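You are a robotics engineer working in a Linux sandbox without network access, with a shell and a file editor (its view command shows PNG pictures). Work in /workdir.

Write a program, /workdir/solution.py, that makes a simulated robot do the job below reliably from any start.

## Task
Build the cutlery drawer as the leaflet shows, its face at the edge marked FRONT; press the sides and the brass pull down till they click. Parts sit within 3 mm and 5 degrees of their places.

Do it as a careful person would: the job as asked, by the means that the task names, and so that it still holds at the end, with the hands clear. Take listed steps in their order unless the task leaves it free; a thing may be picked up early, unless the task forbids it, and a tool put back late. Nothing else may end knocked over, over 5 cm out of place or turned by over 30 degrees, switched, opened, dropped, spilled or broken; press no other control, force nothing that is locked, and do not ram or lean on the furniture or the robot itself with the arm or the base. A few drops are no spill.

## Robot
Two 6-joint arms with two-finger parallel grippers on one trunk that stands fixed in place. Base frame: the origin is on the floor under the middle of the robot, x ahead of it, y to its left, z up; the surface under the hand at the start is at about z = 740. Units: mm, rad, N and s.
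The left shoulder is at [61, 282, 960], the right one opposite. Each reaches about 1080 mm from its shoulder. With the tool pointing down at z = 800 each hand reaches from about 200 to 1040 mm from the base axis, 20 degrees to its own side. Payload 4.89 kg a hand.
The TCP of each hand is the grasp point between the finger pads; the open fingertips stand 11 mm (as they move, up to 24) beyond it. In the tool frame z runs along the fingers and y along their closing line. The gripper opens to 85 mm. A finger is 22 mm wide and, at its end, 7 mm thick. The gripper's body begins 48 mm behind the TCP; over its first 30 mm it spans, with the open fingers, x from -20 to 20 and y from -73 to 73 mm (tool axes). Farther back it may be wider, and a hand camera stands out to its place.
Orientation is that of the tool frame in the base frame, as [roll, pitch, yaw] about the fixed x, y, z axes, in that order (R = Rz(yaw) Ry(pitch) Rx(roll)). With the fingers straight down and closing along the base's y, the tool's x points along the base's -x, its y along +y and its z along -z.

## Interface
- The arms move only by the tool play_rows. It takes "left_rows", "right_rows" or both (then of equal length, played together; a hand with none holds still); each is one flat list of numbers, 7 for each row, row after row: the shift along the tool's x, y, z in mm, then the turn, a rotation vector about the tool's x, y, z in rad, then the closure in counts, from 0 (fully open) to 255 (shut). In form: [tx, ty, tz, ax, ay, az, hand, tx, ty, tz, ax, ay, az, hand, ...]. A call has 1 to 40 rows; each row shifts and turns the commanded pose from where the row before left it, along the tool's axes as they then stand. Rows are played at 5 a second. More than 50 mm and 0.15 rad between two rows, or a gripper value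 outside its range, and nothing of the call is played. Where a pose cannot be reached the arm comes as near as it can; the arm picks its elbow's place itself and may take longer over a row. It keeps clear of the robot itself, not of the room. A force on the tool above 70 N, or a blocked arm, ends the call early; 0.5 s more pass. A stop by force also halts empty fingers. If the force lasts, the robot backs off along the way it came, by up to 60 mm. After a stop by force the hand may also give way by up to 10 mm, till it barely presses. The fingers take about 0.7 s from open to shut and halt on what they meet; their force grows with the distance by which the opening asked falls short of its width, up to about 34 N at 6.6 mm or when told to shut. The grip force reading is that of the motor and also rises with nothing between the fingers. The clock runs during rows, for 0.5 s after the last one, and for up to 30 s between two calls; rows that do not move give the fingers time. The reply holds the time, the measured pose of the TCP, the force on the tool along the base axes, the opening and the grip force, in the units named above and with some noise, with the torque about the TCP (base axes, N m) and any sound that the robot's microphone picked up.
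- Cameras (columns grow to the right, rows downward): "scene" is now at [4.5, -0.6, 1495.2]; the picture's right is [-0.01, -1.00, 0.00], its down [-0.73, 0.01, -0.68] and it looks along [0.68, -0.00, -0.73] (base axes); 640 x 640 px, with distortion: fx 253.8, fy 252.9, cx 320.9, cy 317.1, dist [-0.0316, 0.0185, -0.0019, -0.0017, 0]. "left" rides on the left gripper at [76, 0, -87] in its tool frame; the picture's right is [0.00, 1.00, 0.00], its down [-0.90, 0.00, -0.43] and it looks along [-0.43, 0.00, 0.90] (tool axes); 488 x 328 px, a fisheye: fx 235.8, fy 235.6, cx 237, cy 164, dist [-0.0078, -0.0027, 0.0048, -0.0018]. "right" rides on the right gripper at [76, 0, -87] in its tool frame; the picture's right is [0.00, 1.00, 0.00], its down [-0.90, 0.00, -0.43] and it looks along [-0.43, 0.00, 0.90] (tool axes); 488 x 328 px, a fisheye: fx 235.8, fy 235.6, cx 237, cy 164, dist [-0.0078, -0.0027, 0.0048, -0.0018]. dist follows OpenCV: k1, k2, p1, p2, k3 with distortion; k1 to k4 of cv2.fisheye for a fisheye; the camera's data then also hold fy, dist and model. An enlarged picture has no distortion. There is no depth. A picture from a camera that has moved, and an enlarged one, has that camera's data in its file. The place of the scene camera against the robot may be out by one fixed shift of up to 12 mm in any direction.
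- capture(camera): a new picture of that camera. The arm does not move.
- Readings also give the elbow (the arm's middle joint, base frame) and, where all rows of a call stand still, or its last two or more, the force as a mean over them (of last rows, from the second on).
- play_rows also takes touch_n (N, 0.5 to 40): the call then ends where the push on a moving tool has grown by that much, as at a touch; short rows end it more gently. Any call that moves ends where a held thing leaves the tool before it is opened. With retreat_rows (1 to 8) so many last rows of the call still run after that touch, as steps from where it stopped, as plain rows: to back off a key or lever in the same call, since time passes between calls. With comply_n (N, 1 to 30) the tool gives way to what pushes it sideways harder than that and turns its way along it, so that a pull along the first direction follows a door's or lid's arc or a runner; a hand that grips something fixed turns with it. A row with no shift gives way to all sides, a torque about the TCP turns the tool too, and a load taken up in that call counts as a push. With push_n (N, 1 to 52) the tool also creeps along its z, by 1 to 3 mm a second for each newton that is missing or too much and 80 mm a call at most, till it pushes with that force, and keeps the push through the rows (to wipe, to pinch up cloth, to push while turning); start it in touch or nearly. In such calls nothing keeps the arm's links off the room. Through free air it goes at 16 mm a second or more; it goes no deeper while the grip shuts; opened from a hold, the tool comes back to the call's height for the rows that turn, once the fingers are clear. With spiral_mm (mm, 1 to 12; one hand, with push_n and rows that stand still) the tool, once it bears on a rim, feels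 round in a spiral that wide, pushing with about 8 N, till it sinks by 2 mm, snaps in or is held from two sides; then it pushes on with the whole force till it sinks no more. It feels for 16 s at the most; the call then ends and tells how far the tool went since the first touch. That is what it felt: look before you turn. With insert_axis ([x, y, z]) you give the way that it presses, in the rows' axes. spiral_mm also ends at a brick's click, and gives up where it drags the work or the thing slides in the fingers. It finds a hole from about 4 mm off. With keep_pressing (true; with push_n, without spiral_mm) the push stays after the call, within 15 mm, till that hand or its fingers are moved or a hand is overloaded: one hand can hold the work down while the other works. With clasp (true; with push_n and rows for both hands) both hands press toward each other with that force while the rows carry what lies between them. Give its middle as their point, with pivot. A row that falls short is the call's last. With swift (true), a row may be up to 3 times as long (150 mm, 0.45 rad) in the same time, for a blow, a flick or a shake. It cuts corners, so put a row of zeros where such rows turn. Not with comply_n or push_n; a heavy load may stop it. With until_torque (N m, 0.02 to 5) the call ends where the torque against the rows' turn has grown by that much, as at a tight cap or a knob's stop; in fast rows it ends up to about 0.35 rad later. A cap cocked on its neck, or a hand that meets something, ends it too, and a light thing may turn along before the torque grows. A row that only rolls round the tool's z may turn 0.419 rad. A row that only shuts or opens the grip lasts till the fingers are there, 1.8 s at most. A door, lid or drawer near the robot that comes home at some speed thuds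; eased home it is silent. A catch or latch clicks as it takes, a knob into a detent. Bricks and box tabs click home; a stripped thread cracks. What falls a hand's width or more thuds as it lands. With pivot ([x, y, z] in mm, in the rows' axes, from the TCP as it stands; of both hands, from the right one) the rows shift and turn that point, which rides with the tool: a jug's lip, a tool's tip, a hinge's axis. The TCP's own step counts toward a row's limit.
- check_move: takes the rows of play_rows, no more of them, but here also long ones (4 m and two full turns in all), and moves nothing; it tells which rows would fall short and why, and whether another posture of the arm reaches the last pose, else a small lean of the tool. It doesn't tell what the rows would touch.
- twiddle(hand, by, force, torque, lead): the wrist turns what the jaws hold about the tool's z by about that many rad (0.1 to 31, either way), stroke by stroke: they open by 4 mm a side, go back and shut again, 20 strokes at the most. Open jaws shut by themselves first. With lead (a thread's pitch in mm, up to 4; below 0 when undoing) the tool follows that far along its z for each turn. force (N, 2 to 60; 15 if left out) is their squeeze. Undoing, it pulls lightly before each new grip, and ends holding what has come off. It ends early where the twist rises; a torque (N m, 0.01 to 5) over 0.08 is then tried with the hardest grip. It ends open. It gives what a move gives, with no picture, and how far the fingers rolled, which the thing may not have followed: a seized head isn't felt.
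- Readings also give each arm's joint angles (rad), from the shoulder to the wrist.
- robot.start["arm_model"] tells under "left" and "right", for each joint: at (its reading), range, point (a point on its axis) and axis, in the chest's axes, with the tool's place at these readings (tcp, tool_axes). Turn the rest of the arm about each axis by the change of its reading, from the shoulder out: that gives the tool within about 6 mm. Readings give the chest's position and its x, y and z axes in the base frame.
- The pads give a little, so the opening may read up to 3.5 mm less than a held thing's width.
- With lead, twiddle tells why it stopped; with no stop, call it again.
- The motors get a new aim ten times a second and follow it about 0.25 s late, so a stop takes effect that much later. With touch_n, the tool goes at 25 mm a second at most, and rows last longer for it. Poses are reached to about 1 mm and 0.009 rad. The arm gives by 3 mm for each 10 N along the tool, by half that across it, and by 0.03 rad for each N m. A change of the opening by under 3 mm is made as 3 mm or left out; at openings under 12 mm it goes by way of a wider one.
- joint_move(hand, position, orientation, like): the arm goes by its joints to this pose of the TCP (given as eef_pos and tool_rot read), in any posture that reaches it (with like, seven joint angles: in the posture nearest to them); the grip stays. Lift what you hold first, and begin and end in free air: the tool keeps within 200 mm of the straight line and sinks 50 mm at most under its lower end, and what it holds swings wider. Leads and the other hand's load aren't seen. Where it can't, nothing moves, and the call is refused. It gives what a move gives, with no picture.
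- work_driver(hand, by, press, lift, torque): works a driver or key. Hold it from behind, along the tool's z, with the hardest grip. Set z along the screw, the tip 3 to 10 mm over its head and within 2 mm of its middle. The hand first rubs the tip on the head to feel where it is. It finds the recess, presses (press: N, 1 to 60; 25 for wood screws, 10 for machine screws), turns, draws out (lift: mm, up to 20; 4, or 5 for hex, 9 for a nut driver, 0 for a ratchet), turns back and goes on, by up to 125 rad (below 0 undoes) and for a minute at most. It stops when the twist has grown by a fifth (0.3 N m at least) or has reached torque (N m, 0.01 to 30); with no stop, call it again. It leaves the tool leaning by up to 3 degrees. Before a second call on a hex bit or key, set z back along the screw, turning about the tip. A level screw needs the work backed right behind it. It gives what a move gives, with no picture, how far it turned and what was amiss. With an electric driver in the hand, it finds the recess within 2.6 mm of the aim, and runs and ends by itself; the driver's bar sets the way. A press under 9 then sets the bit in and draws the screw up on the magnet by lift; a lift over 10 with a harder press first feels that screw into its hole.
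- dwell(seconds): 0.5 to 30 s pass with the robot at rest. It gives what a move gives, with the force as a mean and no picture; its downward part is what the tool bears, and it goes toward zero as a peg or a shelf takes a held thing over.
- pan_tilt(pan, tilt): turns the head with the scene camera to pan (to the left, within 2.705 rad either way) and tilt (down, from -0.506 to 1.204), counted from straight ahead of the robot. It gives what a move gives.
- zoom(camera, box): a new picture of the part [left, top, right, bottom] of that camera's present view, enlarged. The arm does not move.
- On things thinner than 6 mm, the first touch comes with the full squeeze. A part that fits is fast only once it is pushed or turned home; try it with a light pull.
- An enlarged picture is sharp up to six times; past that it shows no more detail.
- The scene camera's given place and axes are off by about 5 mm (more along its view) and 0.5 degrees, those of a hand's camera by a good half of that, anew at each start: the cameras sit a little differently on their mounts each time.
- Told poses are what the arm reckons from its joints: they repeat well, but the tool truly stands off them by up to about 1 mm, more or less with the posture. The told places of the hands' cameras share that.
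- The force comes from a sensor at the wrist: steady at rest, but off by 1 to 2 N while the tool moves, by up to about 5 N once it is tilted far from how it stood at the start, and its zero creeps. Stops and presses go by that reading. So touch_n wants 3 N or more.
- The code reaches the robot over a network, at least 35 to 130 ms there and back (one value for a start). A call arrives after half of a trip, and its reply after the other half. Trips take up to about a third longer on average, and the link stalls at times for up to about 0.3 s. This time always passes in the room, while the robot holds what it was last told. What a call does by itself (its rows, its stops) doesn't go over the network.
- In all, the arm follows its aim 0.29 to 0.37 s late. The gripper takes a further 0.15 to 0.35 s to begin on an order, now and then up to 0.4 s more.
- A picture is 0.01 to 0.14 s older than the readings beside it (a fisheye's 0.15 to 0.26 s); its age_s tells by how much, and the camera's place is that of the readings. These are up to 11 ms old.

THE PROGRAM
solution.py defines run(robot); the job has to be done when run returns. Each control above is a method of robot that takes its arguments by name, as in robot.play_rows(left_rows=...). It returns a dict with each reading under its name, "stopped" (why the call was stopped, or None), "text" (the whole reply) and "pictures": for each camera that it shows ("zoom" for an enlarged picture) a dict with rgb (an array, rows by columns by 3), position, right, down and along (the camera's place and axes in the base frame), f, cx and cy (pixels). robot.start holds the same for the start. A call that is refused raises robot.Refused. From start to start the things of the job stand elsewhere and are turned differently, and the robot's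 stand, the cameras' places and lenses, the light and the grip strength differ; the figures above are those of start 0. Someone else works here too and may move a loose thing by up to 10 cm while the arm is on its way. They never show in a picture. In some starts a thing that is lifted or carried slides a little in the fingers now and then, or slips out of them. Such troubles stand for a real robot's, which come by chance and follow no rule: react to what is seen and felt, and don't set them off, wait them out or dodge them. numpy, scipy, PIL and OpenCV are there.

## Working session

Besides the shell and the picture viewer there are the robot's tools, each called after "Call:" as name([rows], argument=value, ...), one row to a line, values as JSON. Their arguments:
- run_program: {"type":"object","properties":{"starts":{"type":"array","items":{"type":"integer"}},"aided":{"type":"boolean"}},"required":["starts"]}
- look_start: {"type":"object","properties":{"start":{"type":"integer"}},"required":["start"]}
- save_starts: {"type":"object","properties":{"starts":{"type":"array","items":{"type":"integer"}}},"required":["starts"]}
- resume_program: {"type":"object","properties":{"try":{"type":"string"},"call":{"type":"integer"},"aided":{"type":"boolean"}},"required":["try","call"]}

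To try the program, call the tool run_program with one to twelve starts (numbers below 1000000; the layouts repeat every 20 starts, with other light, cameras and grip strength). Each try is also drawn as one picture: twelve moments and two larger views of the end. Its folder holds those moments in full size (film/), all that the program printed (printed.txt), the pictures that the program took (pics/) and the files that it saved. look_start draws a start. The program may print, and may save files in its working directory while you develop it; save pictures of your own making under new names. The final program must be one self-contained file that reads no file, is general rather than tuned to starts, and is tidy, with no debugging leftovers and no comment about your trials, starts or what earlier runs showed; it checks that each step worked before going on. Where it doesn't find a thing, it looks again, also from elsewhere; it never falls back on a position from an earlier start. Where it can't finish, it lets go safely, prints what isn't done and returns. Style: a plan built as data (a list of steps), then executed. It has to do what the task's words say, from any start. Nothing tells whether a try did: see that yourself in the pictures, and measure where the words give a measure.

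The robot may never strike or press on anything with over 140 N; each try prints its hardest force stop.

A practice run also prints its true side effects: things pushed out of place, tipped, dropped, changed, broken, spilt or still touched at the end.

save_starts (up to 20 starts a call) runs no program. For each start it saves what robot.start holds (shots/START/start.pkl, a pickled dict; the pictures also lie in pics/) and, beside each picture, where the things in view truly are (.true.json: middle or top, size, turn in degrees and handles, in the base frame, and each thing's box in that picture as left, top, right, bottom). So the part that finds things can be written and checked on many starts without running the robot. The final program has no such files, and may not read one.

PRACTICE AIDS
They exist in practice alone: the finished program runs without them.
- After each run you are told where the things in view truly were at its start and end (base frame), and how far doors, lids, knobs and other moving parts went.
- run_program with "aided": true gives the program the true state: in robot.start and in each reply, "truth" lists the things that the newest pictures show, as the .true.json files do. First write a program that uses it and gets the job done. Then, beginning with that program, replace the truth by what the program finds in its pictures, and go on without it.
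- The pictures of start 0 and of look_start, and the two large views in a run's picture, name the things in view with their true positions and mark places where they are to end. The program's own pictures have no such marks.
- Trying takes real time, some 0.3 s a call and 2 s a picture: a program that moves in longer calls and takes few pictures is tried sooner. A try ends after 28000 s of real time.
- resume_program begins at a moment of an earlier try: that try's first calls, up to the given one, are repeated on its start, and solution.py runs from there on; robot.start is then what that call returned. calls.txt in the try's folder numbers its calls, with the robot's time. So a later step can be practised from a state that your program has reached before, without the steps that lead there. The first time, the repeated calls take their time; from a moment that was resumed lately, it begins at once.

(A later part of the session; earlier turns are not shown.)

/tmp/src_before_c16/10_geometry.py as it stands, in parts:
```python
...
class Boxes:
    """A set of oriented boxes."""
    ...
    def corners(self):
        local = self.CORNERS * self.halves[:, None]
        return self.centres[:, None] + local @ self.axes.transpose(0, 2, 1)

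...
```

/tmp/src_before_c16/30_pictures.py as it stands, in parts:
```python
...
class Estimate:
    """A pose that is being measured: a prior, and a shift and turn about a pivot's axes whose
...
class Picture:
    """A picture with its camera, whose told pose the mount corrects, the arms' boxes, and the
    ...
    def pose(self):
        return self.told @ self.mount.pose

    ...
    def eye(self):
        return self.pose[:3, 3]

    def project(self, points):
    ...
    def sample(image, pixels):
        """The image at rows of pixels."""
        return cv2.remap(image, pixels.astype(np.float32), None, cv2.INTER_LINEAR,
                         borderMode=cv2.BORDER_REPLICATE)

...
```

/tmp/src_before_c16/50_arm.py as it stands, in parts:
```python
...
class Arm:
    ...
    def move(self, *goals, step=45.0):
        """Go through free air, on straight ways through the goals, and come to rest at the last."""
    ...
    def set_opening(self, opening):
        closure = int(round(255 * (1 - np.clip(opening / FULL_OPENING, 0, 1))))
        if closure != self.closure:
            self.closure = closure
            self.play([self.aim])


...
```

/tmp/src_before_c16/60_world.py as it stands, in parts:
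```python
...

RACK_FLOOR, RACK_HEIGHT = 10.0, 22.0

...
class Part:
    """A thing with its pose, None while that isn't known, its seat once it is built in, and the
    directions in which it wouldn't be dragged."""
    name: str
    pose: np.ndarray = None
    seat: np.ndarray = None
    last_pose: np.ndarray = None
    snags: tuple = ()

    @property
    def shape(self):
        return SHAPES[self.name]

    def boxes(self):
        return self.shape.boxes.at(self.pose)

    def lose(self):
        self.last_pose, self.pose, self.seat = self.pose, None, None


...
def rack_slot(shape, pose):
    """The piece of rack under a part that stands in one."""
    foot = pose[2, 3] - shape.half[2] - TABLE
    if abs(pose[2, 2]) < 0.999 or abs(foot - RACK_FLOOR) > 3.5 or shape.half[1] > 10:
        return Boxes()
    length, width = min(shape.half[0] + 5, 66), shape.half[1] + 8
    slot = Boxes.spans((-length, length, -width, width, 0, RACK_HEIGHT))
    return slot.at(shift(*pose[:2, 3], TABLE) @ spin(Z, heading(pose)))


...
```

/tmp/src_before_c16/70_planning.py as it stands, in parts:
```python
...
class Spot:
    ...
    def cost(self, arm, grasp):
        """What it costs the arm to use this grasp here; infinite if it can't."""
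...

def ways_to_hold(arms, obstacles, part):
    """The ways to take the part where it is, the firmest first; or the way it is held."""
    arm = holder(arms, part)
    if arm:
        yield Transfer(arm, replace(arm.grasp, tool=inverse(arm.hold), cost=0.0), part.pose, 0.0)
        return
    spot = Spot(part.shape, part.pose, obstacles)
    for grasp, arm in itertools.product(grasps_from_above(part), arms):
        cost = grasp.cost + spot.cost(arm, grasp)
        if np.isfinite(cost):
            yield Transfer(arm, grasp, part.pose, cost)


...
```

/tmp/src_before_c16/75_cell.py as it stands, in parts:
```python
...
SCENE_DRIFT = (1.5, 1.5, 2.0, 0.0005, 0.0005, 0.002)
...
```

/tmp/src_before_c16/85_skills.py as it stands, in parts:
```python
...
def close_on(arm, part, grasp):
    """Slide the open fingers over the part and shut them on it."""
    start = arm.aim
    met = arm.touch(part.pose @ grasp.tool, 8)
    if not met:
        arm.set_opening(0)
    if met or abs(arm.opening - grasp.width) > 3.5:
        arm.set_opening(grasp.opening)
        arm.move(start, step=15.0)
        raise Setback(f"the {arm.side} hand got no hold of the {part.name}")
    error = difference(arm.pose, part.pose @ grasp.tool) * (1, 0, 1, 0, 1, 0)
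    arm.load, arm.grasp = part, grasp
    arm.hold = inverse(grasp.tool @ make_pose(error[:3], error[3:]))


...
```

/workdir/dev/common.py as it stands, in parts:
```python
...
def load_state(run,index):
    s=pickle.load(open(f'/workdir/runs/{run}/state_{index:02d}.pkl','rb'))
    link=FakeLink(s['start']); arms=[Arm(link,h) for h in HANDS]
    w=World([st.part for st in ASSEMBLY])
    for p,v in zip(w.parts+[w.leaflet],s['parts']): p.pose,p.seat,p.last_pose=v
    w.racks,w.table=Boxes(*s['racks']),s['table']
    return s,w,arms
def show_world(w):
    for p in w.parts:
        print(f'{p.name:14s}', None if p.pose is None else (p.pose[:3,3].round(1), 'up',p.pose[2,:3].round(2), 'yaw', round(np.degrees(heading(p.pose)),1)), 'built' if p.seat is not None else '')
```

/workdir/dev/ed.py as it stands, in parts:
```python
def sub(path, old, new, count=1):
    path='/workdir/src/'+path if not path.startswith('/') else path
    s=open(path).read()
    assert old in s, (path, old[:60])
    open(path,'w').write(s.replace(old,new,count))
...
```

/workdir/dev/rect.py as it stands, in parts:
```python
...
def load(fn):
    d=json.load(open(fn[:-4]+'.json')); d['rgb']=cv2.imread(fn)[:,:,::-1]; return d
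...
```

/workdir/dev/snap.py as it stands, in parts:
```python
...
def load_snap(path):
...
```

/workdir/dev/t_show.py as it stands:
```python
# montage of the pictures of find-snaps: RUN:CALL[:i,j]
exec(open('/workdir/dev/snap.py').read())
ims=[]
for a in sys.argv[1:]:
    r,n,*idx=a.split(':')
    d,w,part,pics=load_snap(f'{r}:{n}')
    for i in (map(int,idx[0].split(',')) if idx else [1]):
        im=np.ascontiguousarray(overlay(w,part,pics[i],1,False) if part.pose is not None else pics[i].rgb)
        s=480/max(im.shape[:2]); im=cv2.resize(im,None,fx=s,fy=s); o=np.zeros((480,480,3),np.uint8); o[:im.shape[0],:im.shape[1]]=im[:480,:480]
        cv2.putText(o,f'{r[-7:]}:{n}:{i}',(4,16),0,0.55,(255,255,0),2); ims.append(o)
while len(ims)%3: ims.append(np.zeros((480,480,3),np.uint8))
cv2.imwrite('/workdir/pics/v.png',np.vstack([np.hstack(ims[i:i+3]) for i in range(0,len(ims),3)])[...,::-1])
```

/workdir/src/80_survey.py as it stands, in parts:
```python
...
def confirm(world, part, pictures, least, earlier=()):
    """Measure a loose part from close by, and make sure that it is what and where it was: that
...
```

```bash
cd /workdir && export OMP_NUM_THREADS=1 OPENBLAS_NUM_THREADS=1 && cat > /tmp/t.py <<'EOF'
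exec(open('/workdir/dev/snap.py').read())
ims=[]
for snap,i in (('044_start53:443',0),('044_start53:436',2)):
    d,w,part,pics=load_snap(snap)
    p=pics[i]; up=2 if i==0 else 976/p.rgb.shape[1]
    im=cv2.resize(np.ascontiguousarray(p.rgb),None,fx=up,fy=up,interpolation=cv2.INTER_CUBIC)
    for c in w.racks.corners():
        for a in range(8):
            for b in range(a):
                if np.sum(np.abs(c[a]-c[b])>3)==1:
                    px=(p.project(np.linspace(c[a],c[b],10))+.5)*up-.5
                    cv2.polylines(im,[np.int32(px)],False,(255,255,0) if c[a][2]>750 else (255,0,0),1)
    ims.append(im[:656,:976])
cv2.imwrite('/workdir/pics/v.png',np.vstack(ims)[...,::-1])
EOF
python3 /tmp/t.py
```

```text
(no output)
```

View /workdir/pics/v.png

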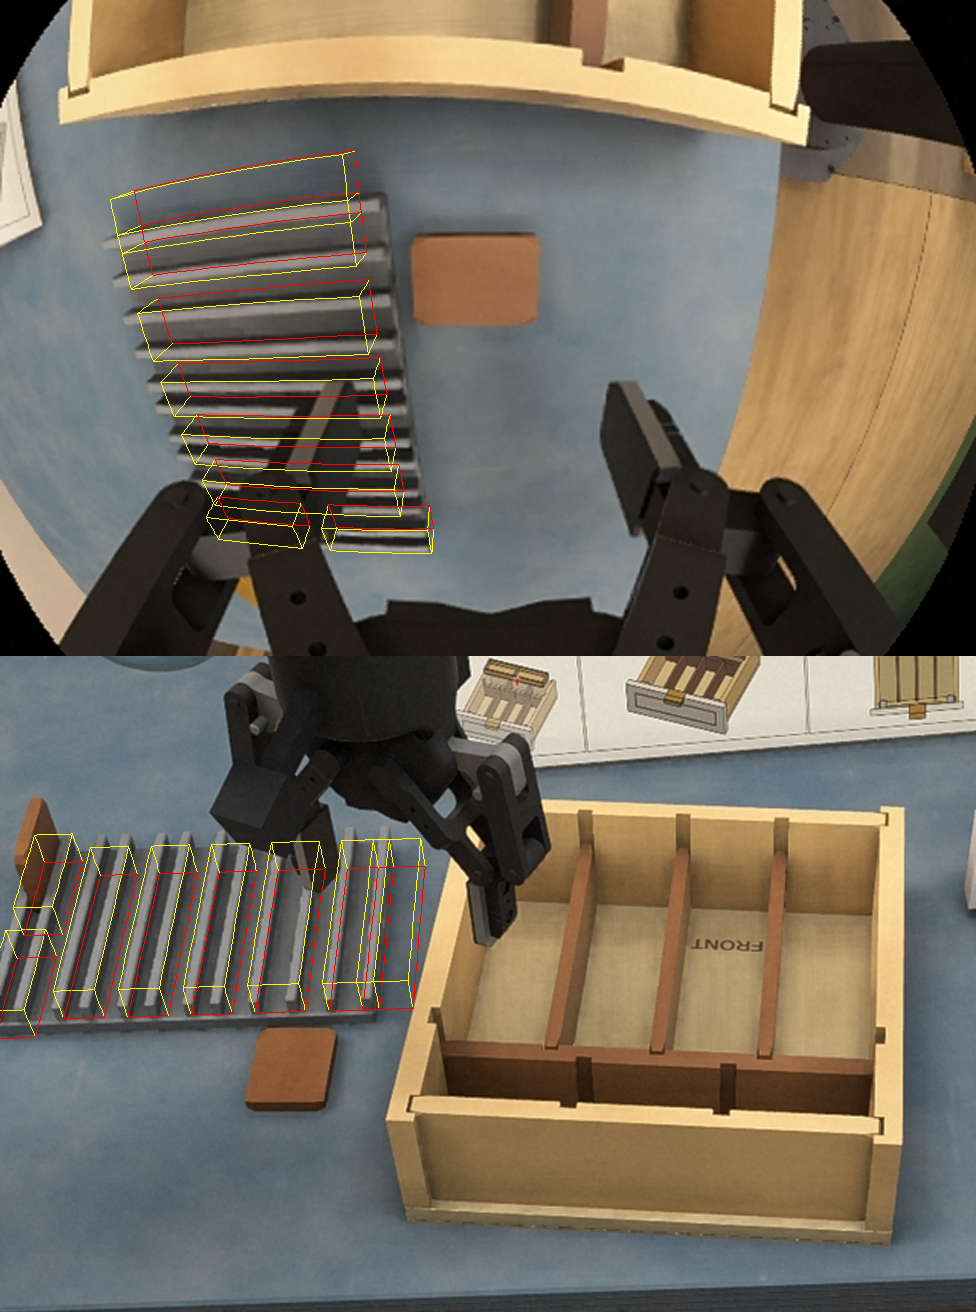

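```bash
cd /workdir && export OMP_NUM_THREADS=1 OPENBLAS_NUM_THREADS=1 && cat > /tmp/t.py <<'EOF'
exec(open('/workdir/dev/snap.py').read())
import json
from PIL import Image
def pic(path,mount):
    d=json.load(open(path[:-4]+'.json')); d={k:(np.array(v) if isinstance(v,list) else v) for k,v in d.items()}
    d['rgb']=np.array(Image.open(path).convert('RGB'))
    return Picture(d,Estimate(mount,SCENE_DRIFT),Boxes())
def ortho(p,c,z,R=130,k=2):
    g=np.mgrid[R:-R:-1/k,R:-R:-1/k].transpose(1,2,0)
    pts=np.dstack([g[...,0]+c[0],g[...,1]+c[1],np.full(g.shape[:2],z)])
    im=p.sample(p.rgb,p.project(pts)).copy()
    for t in range(-120,121,10):
        cv2.line(im,((R-t)*k,0),((R-t)*k,12 if t%50 else 2*R*k),(255,255,0),1); cv2.line(im,(0,(R-t)*k),(12 if t%50 else 2*R*k,(R-t)*k),(255,255,0),1)
    return im
d,w,part,pics=load_snap('044_start53:443')
ims=[ortho(pics[0],(865,270),z) for z in (750,762)]
run='044_start56'
s,w,arms=load_state(run,1); show_world(w)
c=[p.pose[:2,3] for p in w.parts if p.name=='back'][0]
best=[]
for x in sorted(glob.glob(f'/workdir/runs/{run}/pics/*_right.png'))[-40:]:
    p=pic(x,s['mounts']['right']); best.append((np.linalg.norm(p.eye[:2]-c),x,p))
best.sort(key=lambda b:b[0]); print(best[0][:2],c)
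ims+=[ortho(best[0][2],c,z) for z in (750,762)]
cv2.imwrite('/workdir/pics/v.png',np.vstack([np.hstack(ims[:2]),np.hstack(ims[2:])])[...,::-1])
EOF
python3 /tmp/t.py | tail -1
```

```text
(np.float64(49.644283712650584), '/workdir/runs/044_start56/pics/201_right.png') [ 671.18 -394.97]
```

View /workdir/pics/v.png

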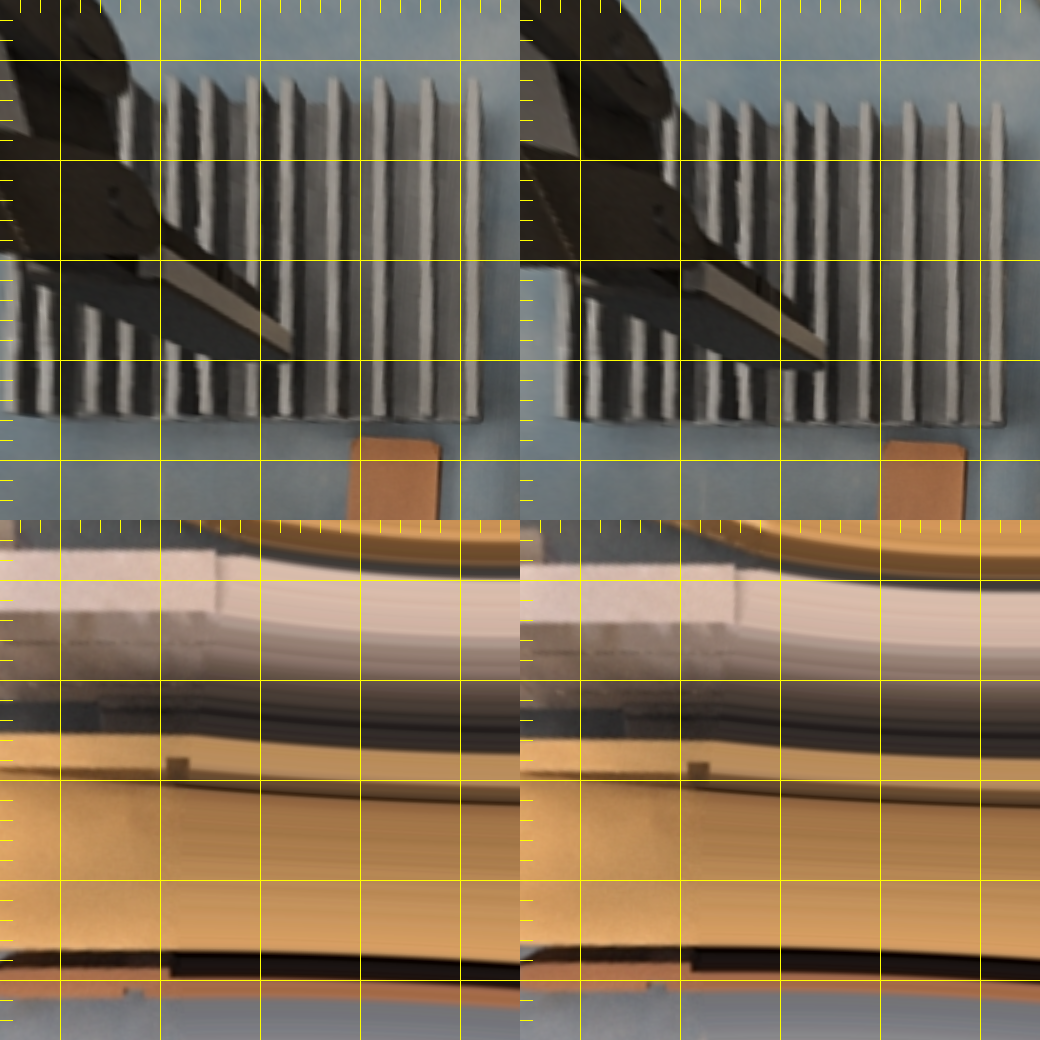

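```bash
cd /workdir && export OMP_NUM_THREADS=1 OPENBLAS_NUM_THREADS=1 && cat > /tmp/t2.py <<'EOF'
src=open('/tmp/t.py').read().split("d,w,part,pics=load_snap")[0]
exec(src)
ims=[]
for run in ('043_start244','043_start245','043_start247','042_start231'):
    s,w,arms=load_state(run,1)
    c=[p.pose[:2,3] for p in w.parts if p.name=='back'][0]
    s2=pickle.load(open(f'/workdir/runs/{run}/state_12.pkl','rb'))
    f=[x for x in sorted(glob.glob(f'/workdir/runs/{run}/snap_*confirm.pkl')) if int(x.split('_')[-2])>s2['calls']][0]
    d,w,part,pics=load_snap(f); print(run,part.name,c,part.pose[:3,3])
    ims.append(ortho(pics[0],c,762))
cv2.imwrite('/workdir/pics/v.png',np.vstack([np.hstack(ims[:2]),np.hstack(ims[2:])])[...,::-1])
EOF
python3 /tmp/t2.py
```

```text
043_start244 face [ 820.99 -443.38] [ 947.34 -432.28  787.5 ]
043_start245 face [ 718.78 -345.7 ] [ 768.76 -345.61  797.5 ]
043_start247 face [ 670.18 -246.09] [ 720.29 -246.12  797.5 ]
042_start231 face [ 670.3  -244.86] [ 719.97 -244.5   797.5 ]
```

View /workdir/pics/v.png

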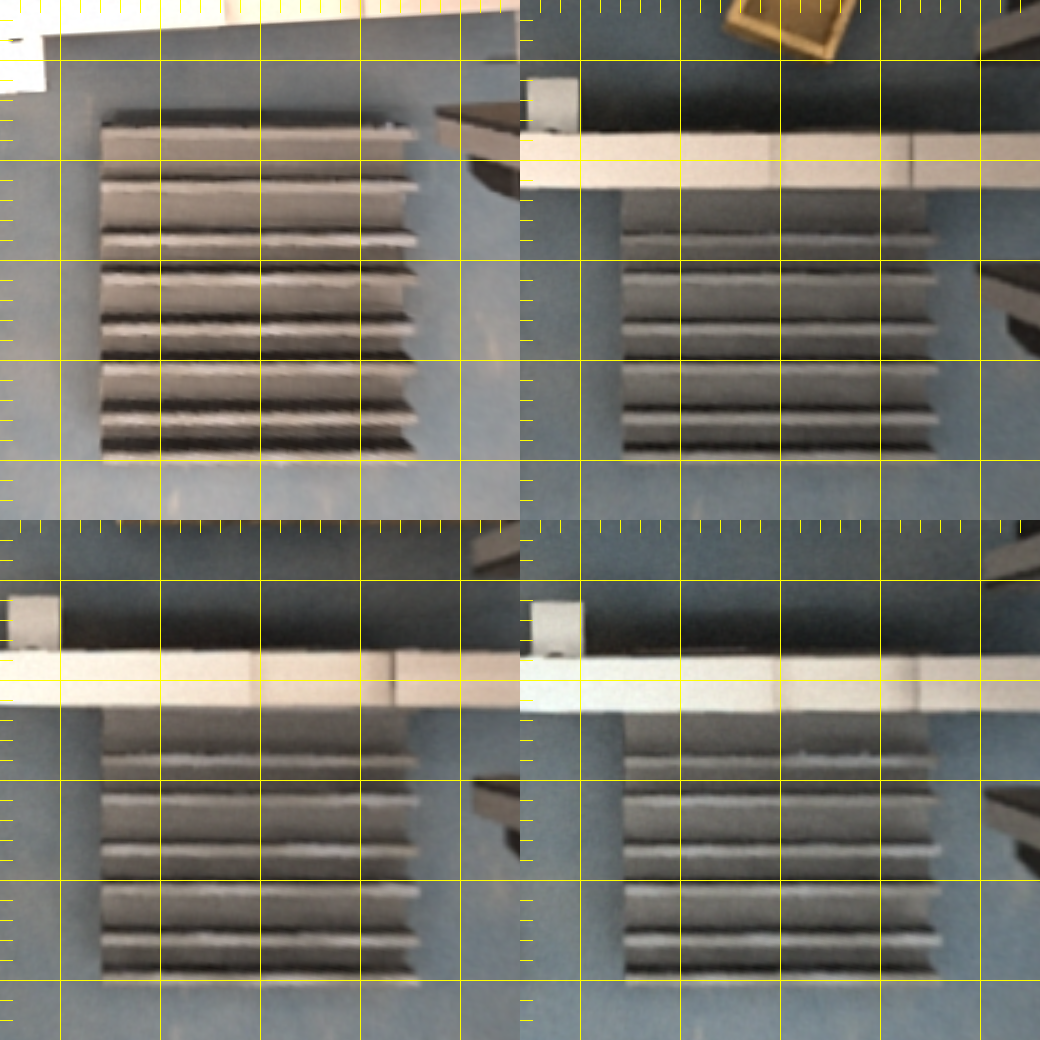

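```bash
cd /workdir && python3 - <<'EOF'
exec(open('dev/ed.py').read())
sub('60_world.py','RACK_FLOOR, RACK_HEIGHT = 10.0, 22.0','RACK_FLOOR, RACK_HEIGHT, RACK_LENGTH = 10.0, 22.0, 160.0')
sub('60_world.py','min(shape.half[0] + 5, 66)','min(shape.half[0] + 5, RACK_LENGTH / 2)')
sub('60_world.py','''    """A thing with its pose, None while that isn't known, its seat once it is built in, and the
    directions in which it wouldn't be dragged."""''','''    """A thing with its pose, None while that isn't known, its seat once it is built in, the
    directions in which it wouldn't be dragged, and the tool's poses at which it wasn't grasped."""''')
sub('60_world.py','''    snags: tuple = ()
''','''    snags: tuple = ()
    misses: tuple = ()
''')
sub('70_planning.py','''def ways_to_hold(arms, obstacles, part):''','''def cost_of_misses(part, tool):
    """What it costs to grasp at a pose like those at which the hand got no hold."""
    count = sum(abs(tool[:3, 1] @ miss[:3, 1]) > 0.9 and np.linalg.norm((tool - miss)[:3, 3]) < 15
                for miss in part.misses)
    return 2.0 * count if count < 3 else np.inf


def ways_to_hold(arms, obstacles, part):''')
sub('70_planning.py','''        cost = grasp.cost + spot.cost(arm, grasp)
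''','''        cost = grasp.cost + spot.cost(arm, grasp) + cost_of_misses(part, part.pose @ grasp.tool)
''')
sub('85_skills.py','''        arm.set_opening(grasp.opening)
        arm.move(start, step=15.0)
''','''        part.misses += (part.pose @ grasp.tool,)
        arm.set_opening(grasp.opening)
        arm.move(start, step=15.0)
''')
EOF
awk '/^STEP 12/,0' runs/044_start55/log.txt | cut -c1-200 | head -90
```

```text
STEP 12 #450 face
[839s #450 cpu140] build_in face
[839s #450 cpu140] pick  face
   scores (np.float64(0.8), np.float64(0.8))
   confirm [-0.1 -0.5  0.  -0.   0.   3.3] err None
   scores (np.float64(0.82), np.float64(0.8))
   confirm [ 0.1  0.1  0.   0.  -0.  -0.8] err None
transfer right 2.895511065333857
[860s #461 cpu140] insert right face 
   TESTDROP face [ 700.38 -167.33  897.5 ] opening 0.0
SETBACK the face slipped out of the right hand
[864s #463 cpu140] get_clear
[864s #463 cpu140] build_in face
[864s #463 cpu140] find face
[864s #463 cpu140] look_for face 
   found [(np.float64(0.13), -87), (np.float64(0.39), 29), (np.float64(0.92), 344)]
   at [ 794.9  -276.24  810.69] up [-0.15 -0.99 -0.  ] err None
[870s #468 cpu160] park face
[870s #468 cpu169] park face
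SETBACK no hand can take the face to its seat
[870s #468 cpu169] get_clear
[870s #468 cpu169] build_in face
[870s #468 cpu169] find face
[870s #468 cpu169] look_for face 
   found [None, (np.float64(0.37), 26), (np.float64(0.95), 455)]
   at [ 795.21 -276.36  810.82] up [-0.15 -0.99 -0.  ] err None
[902s #472 cpu193] park face
[902s #472 cpu202] park face
SETBACK no hand can take the face to its seat
[902s #472 cpu202] get_clear
[902s #472 cpu202] get_clear
[937s #474 cpu202] build_in face
   drawer 0.64
[944s #478 cpu203] find face
[944s #478 cpu203] look_for face 
   found [None, (np.float64(0.36), 22), (np.float64(0.94), 448)]
   at [ 794.92 -276.26  811.09] up [-0.15 -0.99 -0.  ] err None
[946s #482 cpu224] park face
[946s #482 cpu233] park face
SETBACK no hand can take the face to its seat
[946s #482 cpu233] get_clear
[946s #482 cpu233] build_in face
[946s #482 cpu233] find face
[946s #482 cpu233] look_for face 
   found [None, (np.float64(0.37), 24), (np.float64(0.95), 455)]
   at [ 794.94 -276.21  810.99] up [-0.15 -0.99 -0.  ] err None
[978s #486 cpu254] park face
[978s #486 cpu262] park face
SETBACK no hand can take the face to its seat
[978s #486 cpu262] get_clear
[978s #486 cpu262] get_clear
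[1013s #488 cpu262] build_in face
   drawer 0.64
[1018s #491 cpu263] find face
[1018s #491 cpu263] look_for face 
   found [None, (np.float64(0.37), 24), (np.float64(0.94), 446)]
   at [ 795.48 -276.41  810.67] up [-0.15 -0.99 -0.  ] err None
[1021s #495 cpu287] park face
[1021s #495 cpu296] park face
SETBACK no hand can take the face to its seat
[1021s #495 cpu296] get_clear
[1021s #495 cpu296] build_in face
[1021s #495 cpu296] find face
[1021s #495 cpu296] look_for face 
   found [None, (np.float64(0.37), 26), (np.float64(0.95), 453)]
   at [ 795.25 -276.26  810.88] up [-0.15 -0.99 -0.  ] err None
[1053s #499 cpu319] park face
[1053s #499 cpu328] park face
SETBACK no hand can take the face to its seat
STEP 16 #499 
[1053s #499 cpu329] get_clear
end 1088 501 cpu 328.539699101
```

```bash
cd /workdir && awk '/^STEP 13/,0' runs/044_start54/log.txt | cut -c1-200 | head -50
```

```text
STEP 13 #574 pull
[1174s #574 cpu303] build_in pull
[1174s #574 cpu303] pick  pull
   scores (np.float64(0.76), np.float64(0.76))
   confirm [ 0.1 -0.4  0.   0.   0.  24.2] err None
   scores (np.float64(0.75), np.float64(0.72))
   confirm [-0.   0.   0.  -0.   0.  -2.3] err None
transfer left 2.641740561446516
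[1197s #588 cpu303] insert left pull 
   TESTDROP pull [804.83 135.14 847.73] opening 0.0
SETBACK the pull slipped out of the left hand
[1202s #590 cpu303] get_clear
[1204s #591 cpu303] build_in pull
[1204s #591 cpu303] find pull
[1204s #591 cpu303] look_for pull 
   found [None, (np.float64(0.35), 4), (np.float64(0.37), 8)]
   at [958.49 221.63 768.96] up [ 0.71  0.03 -0.7 ] err None
   found [None, (np.float64(0.38), 20), (np.float64(0.38), 20)]
   at [976.15 219.15 751.12] up [ 0.03 -0.    1.  ] err None
   found [None, (np.float64(0.41), 61), (np.float64(0.56), 212)]
   at [981.69 220.64 746.9 ] up [-0.   -0.02 -1.  ] err None
   found [None, (np.float64(0.44), 138), (np.float64(0.56), 347)]
   at [981.03 220.05 747.14] up [-0.01 -0.02 -1.  ] err None
[1305s #616 cpu410] park pull
[1305s #616 cpu434] hand_over pull   
[1305s #616 cpu434] pick  pull
   scores (np.float64(0.54), np.float64(0.54))
   confirm [-0.1  0.   0.   0.  -0.  -1.9] err None
   scores (np.float64(0.51), np.float64(0.51))
   confirm [0.1 0.1 0.  0.  0.  0.4] err None
   part 0.47 [ 0.5  0.3  0.7 -3.1  0.  -0. ] err None
   scores (np.float64(0.49), np.float64(0.49))
SETBACK the pull stands otherwise than it seemed
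[1369s #637 cpu438] get_clear
[1369s #637 cpu438] build_in pull
[1369s #637 cpu438] park pull
[1369s #637 cpu438] pick  pull
[1369s #637 cpu438] set_down left 
   part 0.48 [ -1.1  -0.1   1.  -36.7  -0.1   0.1] err None
[1383s #646 cpu440] pick  pull
   scores (np.float64(0.56), np.float64(0.56))
   confirm [ 5.3 -0.3  0.   0.   0.   1. ] err None
   scores (np.float64(0.49), np.float64(0.48))
   confirm [-0.3 -0.1  0.  -0.  -0.   0.8] err None
transfer left 0.11468400175602557
[1403s #658 cpu441] insert left pull 
   drawer 0.54
   part 0.47 [   0.8    0.1   -4.7   -0.  -108.3   -0. ] err None drawer [-0.2 -0.7  0.1] err None
   drawer 0.54
   part 0.49 [ 2.3  0.   1.6 -0.   3.4 -0.1] err None drawer [0.2 0.1 0.6] err None
```

```bash
cd /workdir && export OMP_NUM_THREADS=1 OPENBLAS_NUM_THREADS=1 && awk '/^STEP 13/,0' runs/044_start54/log.txt | cut -c1-200 | sed -n 50,130p; ls runs/044_start54/snap_6*; python3 dev/t_show.py 044_start55:468:0,1,2 044_start54:616:1,4,7
```

```text
   part 0.49 [ 2.3  0.   1.6 -0.   3.4 -0.1] err None drawer [0.2 0.1 0.6] err None
   drawer 0.53
   part 0.49 [-0.2 -0.  -0.6 -0.   8.2 -0.1] err None drawer [-0.1  0.1 -0.1] err None
   rim 11.5 force [-0.6  0.8  0.1] [0.04, -0.08, 0.01]
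   short 8.5 (0, 0)
   drawer 0.53
   part 0.50 [ -0.3  -0.2   0.3   0.  -18.8  -0. ] err None drawer [ 0.2 -0.4 -0.4] err None
   drawer 0.53
   part 0.50 [-0.1  0.4 -0.1  0.   4.2 -0. ] err None drawer [-0.1  0.3  0.3] err None
   rim 11.5 force [-0.1 -0.2 -0.2] [0.14, 0.01, 0.02]
   short 8.0 (0, 0)
   drawer 0.53
   part 0.47 [  0.1  -0.2   0.4   0.  -11.9   0. ] err None drawer [ 0.1 -0.2 -0.3] err None
   drawer 0.51
   part 0.47 [-2.8  0.2 -2.5 -0.   2.9 -0. ] err None drawer [-0.   0.3  0.7] err None
   drawer 0.52
   part 0.48 [-0.4 -0.  -0.6 -0.  36.8 -0. ] err None drawer [ 0.1 -0.2 -0.2] err None
   drawer 0.52
   part 0.54 [-3.9  0.7 -5.4  0.  65.9  0. ] err None drawer [ 0.2 -0.4 -0.1] err None
   drawer 0.53
   part 0.56 [-0.7  0.2 -0.3 -0.   3.6  0. ] err None drawer [-0.5  0.2 -0. ] err None
   rim 11.5 force [-0.6 -0.3  0.4] [0.08, -0.04, 0.0]
   short -1.2 (0, -1.5)
   call 723 play_rows |  | heard thud
   call 724 play_rows |  | heard thud
[1498s #724 cpu471] secure pull pull
[1498s #724 cpu471] press pull  
   excess at touch -2.9
   pressing [0. 0. 0.] [0. 0. 0.] [0.  0.6 1.4] wanted [-5.17  0.32 20.76]
   pressing [ 0.4 -0.1 -0.1] [ 1.35  0.12 -5.  ] [-3.7  1.9 11.3] wanted [-7.56  0.47 30.37]
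   pressing [ 0.9 -0.1  0.1] [  2.36   0.51 -10.  ] [-7.5  0.6 22.1] wanted [-10.17   0.63  40.85]
   pressing [ 1.2 -0.1  0.1] [  3.06   0.46 -14.9 ] [-11.1   2.8  32.4] wanted [-12.65   0.79  50.84]
   pressing [ 1.3 -0.2  0.1] [  3.48   0.99 -19.7 ] [-13.4   4.4  42.9] wanted [-13.76   0.86  55.31]
   pressing [ 1.4 -0.2  0. ] [  3.57   1.89 -22.9 ] [-15.3   2.7  48.7] wanted [-13.76   0.86  55.31]
   pressing [ 1.2 -0.2 -0.1] [  3.17   2.38 -24.6 ] [-13.8   0.2  50.1] wanted [-13.76   0.86  55.31]
   pressed [ 1.2 -0.2 -0.1] [-13.8   0.2  50.1] excess -3.0
[1514s #734 cpu472] press pull  
   excess at touch -3.0
   pressing [0. 0. 0.] [0. 0. 0.] [ 0.1 -0.3  1.8] wanted [-5.7   0.36 21.04]
   pressing [0.5 0.  0. ] [ 1.51 -0.12 -5.  ] [-3.2  1.4 11.5] wanted [-8.23  0.51 30.4 ]
   pressing [ 1.3  0.2 -0.1] [ 2.78  0.11 -9.9 ] [-7.7  0.9 22.1] wanted [-11.01   0.69  40.63]
   pressing [ 1.6  0.1 -0.1] [  3.6    0.14 -14.7 ] [-11.4   2.9  32.6] wanted [-13.75   0.86  50.76]
   pressing [ 1.7  0.1 -0.2] [  4.22   0.62 -19.4 ] [-13.2   4.1  41.4] wanted [-14.9    0.93  55.01]
   pressing [ 1.8 -0.2 -0.1] [  4.7    1.44 -22.9 ] [-16.7   3.   49.6] wanted [-14.9    0.93  55.01]
   pressing [ 1.8 -0.2 -0.1] [  4.19   1.96 -24.3 ] [-15.4   0.3  50.9] wanted [-14.9    0.93  55.01]
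   pressed [ 1.8 -0.2 -0.1] [-15.4   0.3  50.9] excess -3.1
[1527s #743 cpu472] inspect pull 
   drawer 0.59
   part 0.22 [ 0.5  0.8 -1.8 26.1 -5.7 -0.2] err None drawer [ 0.2  2.4 -1.3] err None
SETBACK the pull isn't in its seat
[1528s #747 cpu474] get_clear
[1528s #747 cpu474] build_in pull
[1528s #747 cpu474] find pull
[1528s #747 cpu474] look_for pull 
   found [(np.float64(0.06), -68), None, None]
   at [574.91 -49.21 828.59] up [0.   0.03 1.  ] err None
   found [None, None, None]
   found [None, None, None]
   found [None, None, None]
SETBACK the pull isn't to be seen
[1638s #806 cpu489] get_clear
[1638s #806 cpu489] build_in pull
[1638s #806 cpu489] find pull
[1638s #806 cpu489] look_for pull 
   found [(np.float64(0.08), -65), None, None]
   at [574.57 -50.03 829.13] up [0.   0.03 1.  ] err None
   found [None, None, None]
   found [None, None, None]
   found [None, None, None]
SETBACK the pull isn't to be seen
[1753s #867 cpu505] get_clear
[1753s #867 cpu505] get_clear
[1758s #868 cpu505] build_in pull
   drawer 0.60
[1764s #870 cpu506] find pull
[1764s #870 cpu506] look_for pull 
   found [(np.float64(0.07), -72), None, None]
   at [574.63 -48.19 829.25] up [0.   0.04 1.  ] err None
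   found [None, None, None]
   found [None, None, None]
   found [None, None, None]
runs/044_start54/snap_600_find.pkl
runs/044_start54/snap_609_find.pkl
runs/044_start54/snap_616_find.pkl
runs/044_start54/snap_621_confirm.pkl
runs/044_start54/snap_624_confirm.pkl
runs/044_start54/snap_632_measure.pkl
runs/044_start54/snap_637_confirm.pkl
runs/044_start54/snap_642_measure.pkl
runs/044_start54/snap_651_confirm.pkl
runs/044_start54/snap_654_confirm.pkl
runs/044_start54/snap_662_measure.pkl
runs/044_start54/snap_666_measure.pkl
runs/044_start54/snap_670_measure.pkl
runs/044_start54/snap_682_measure.pkl
runs/044_start54/snap_686_measure.pkl
runs/044_start54/snap_699_measure.pkl
```

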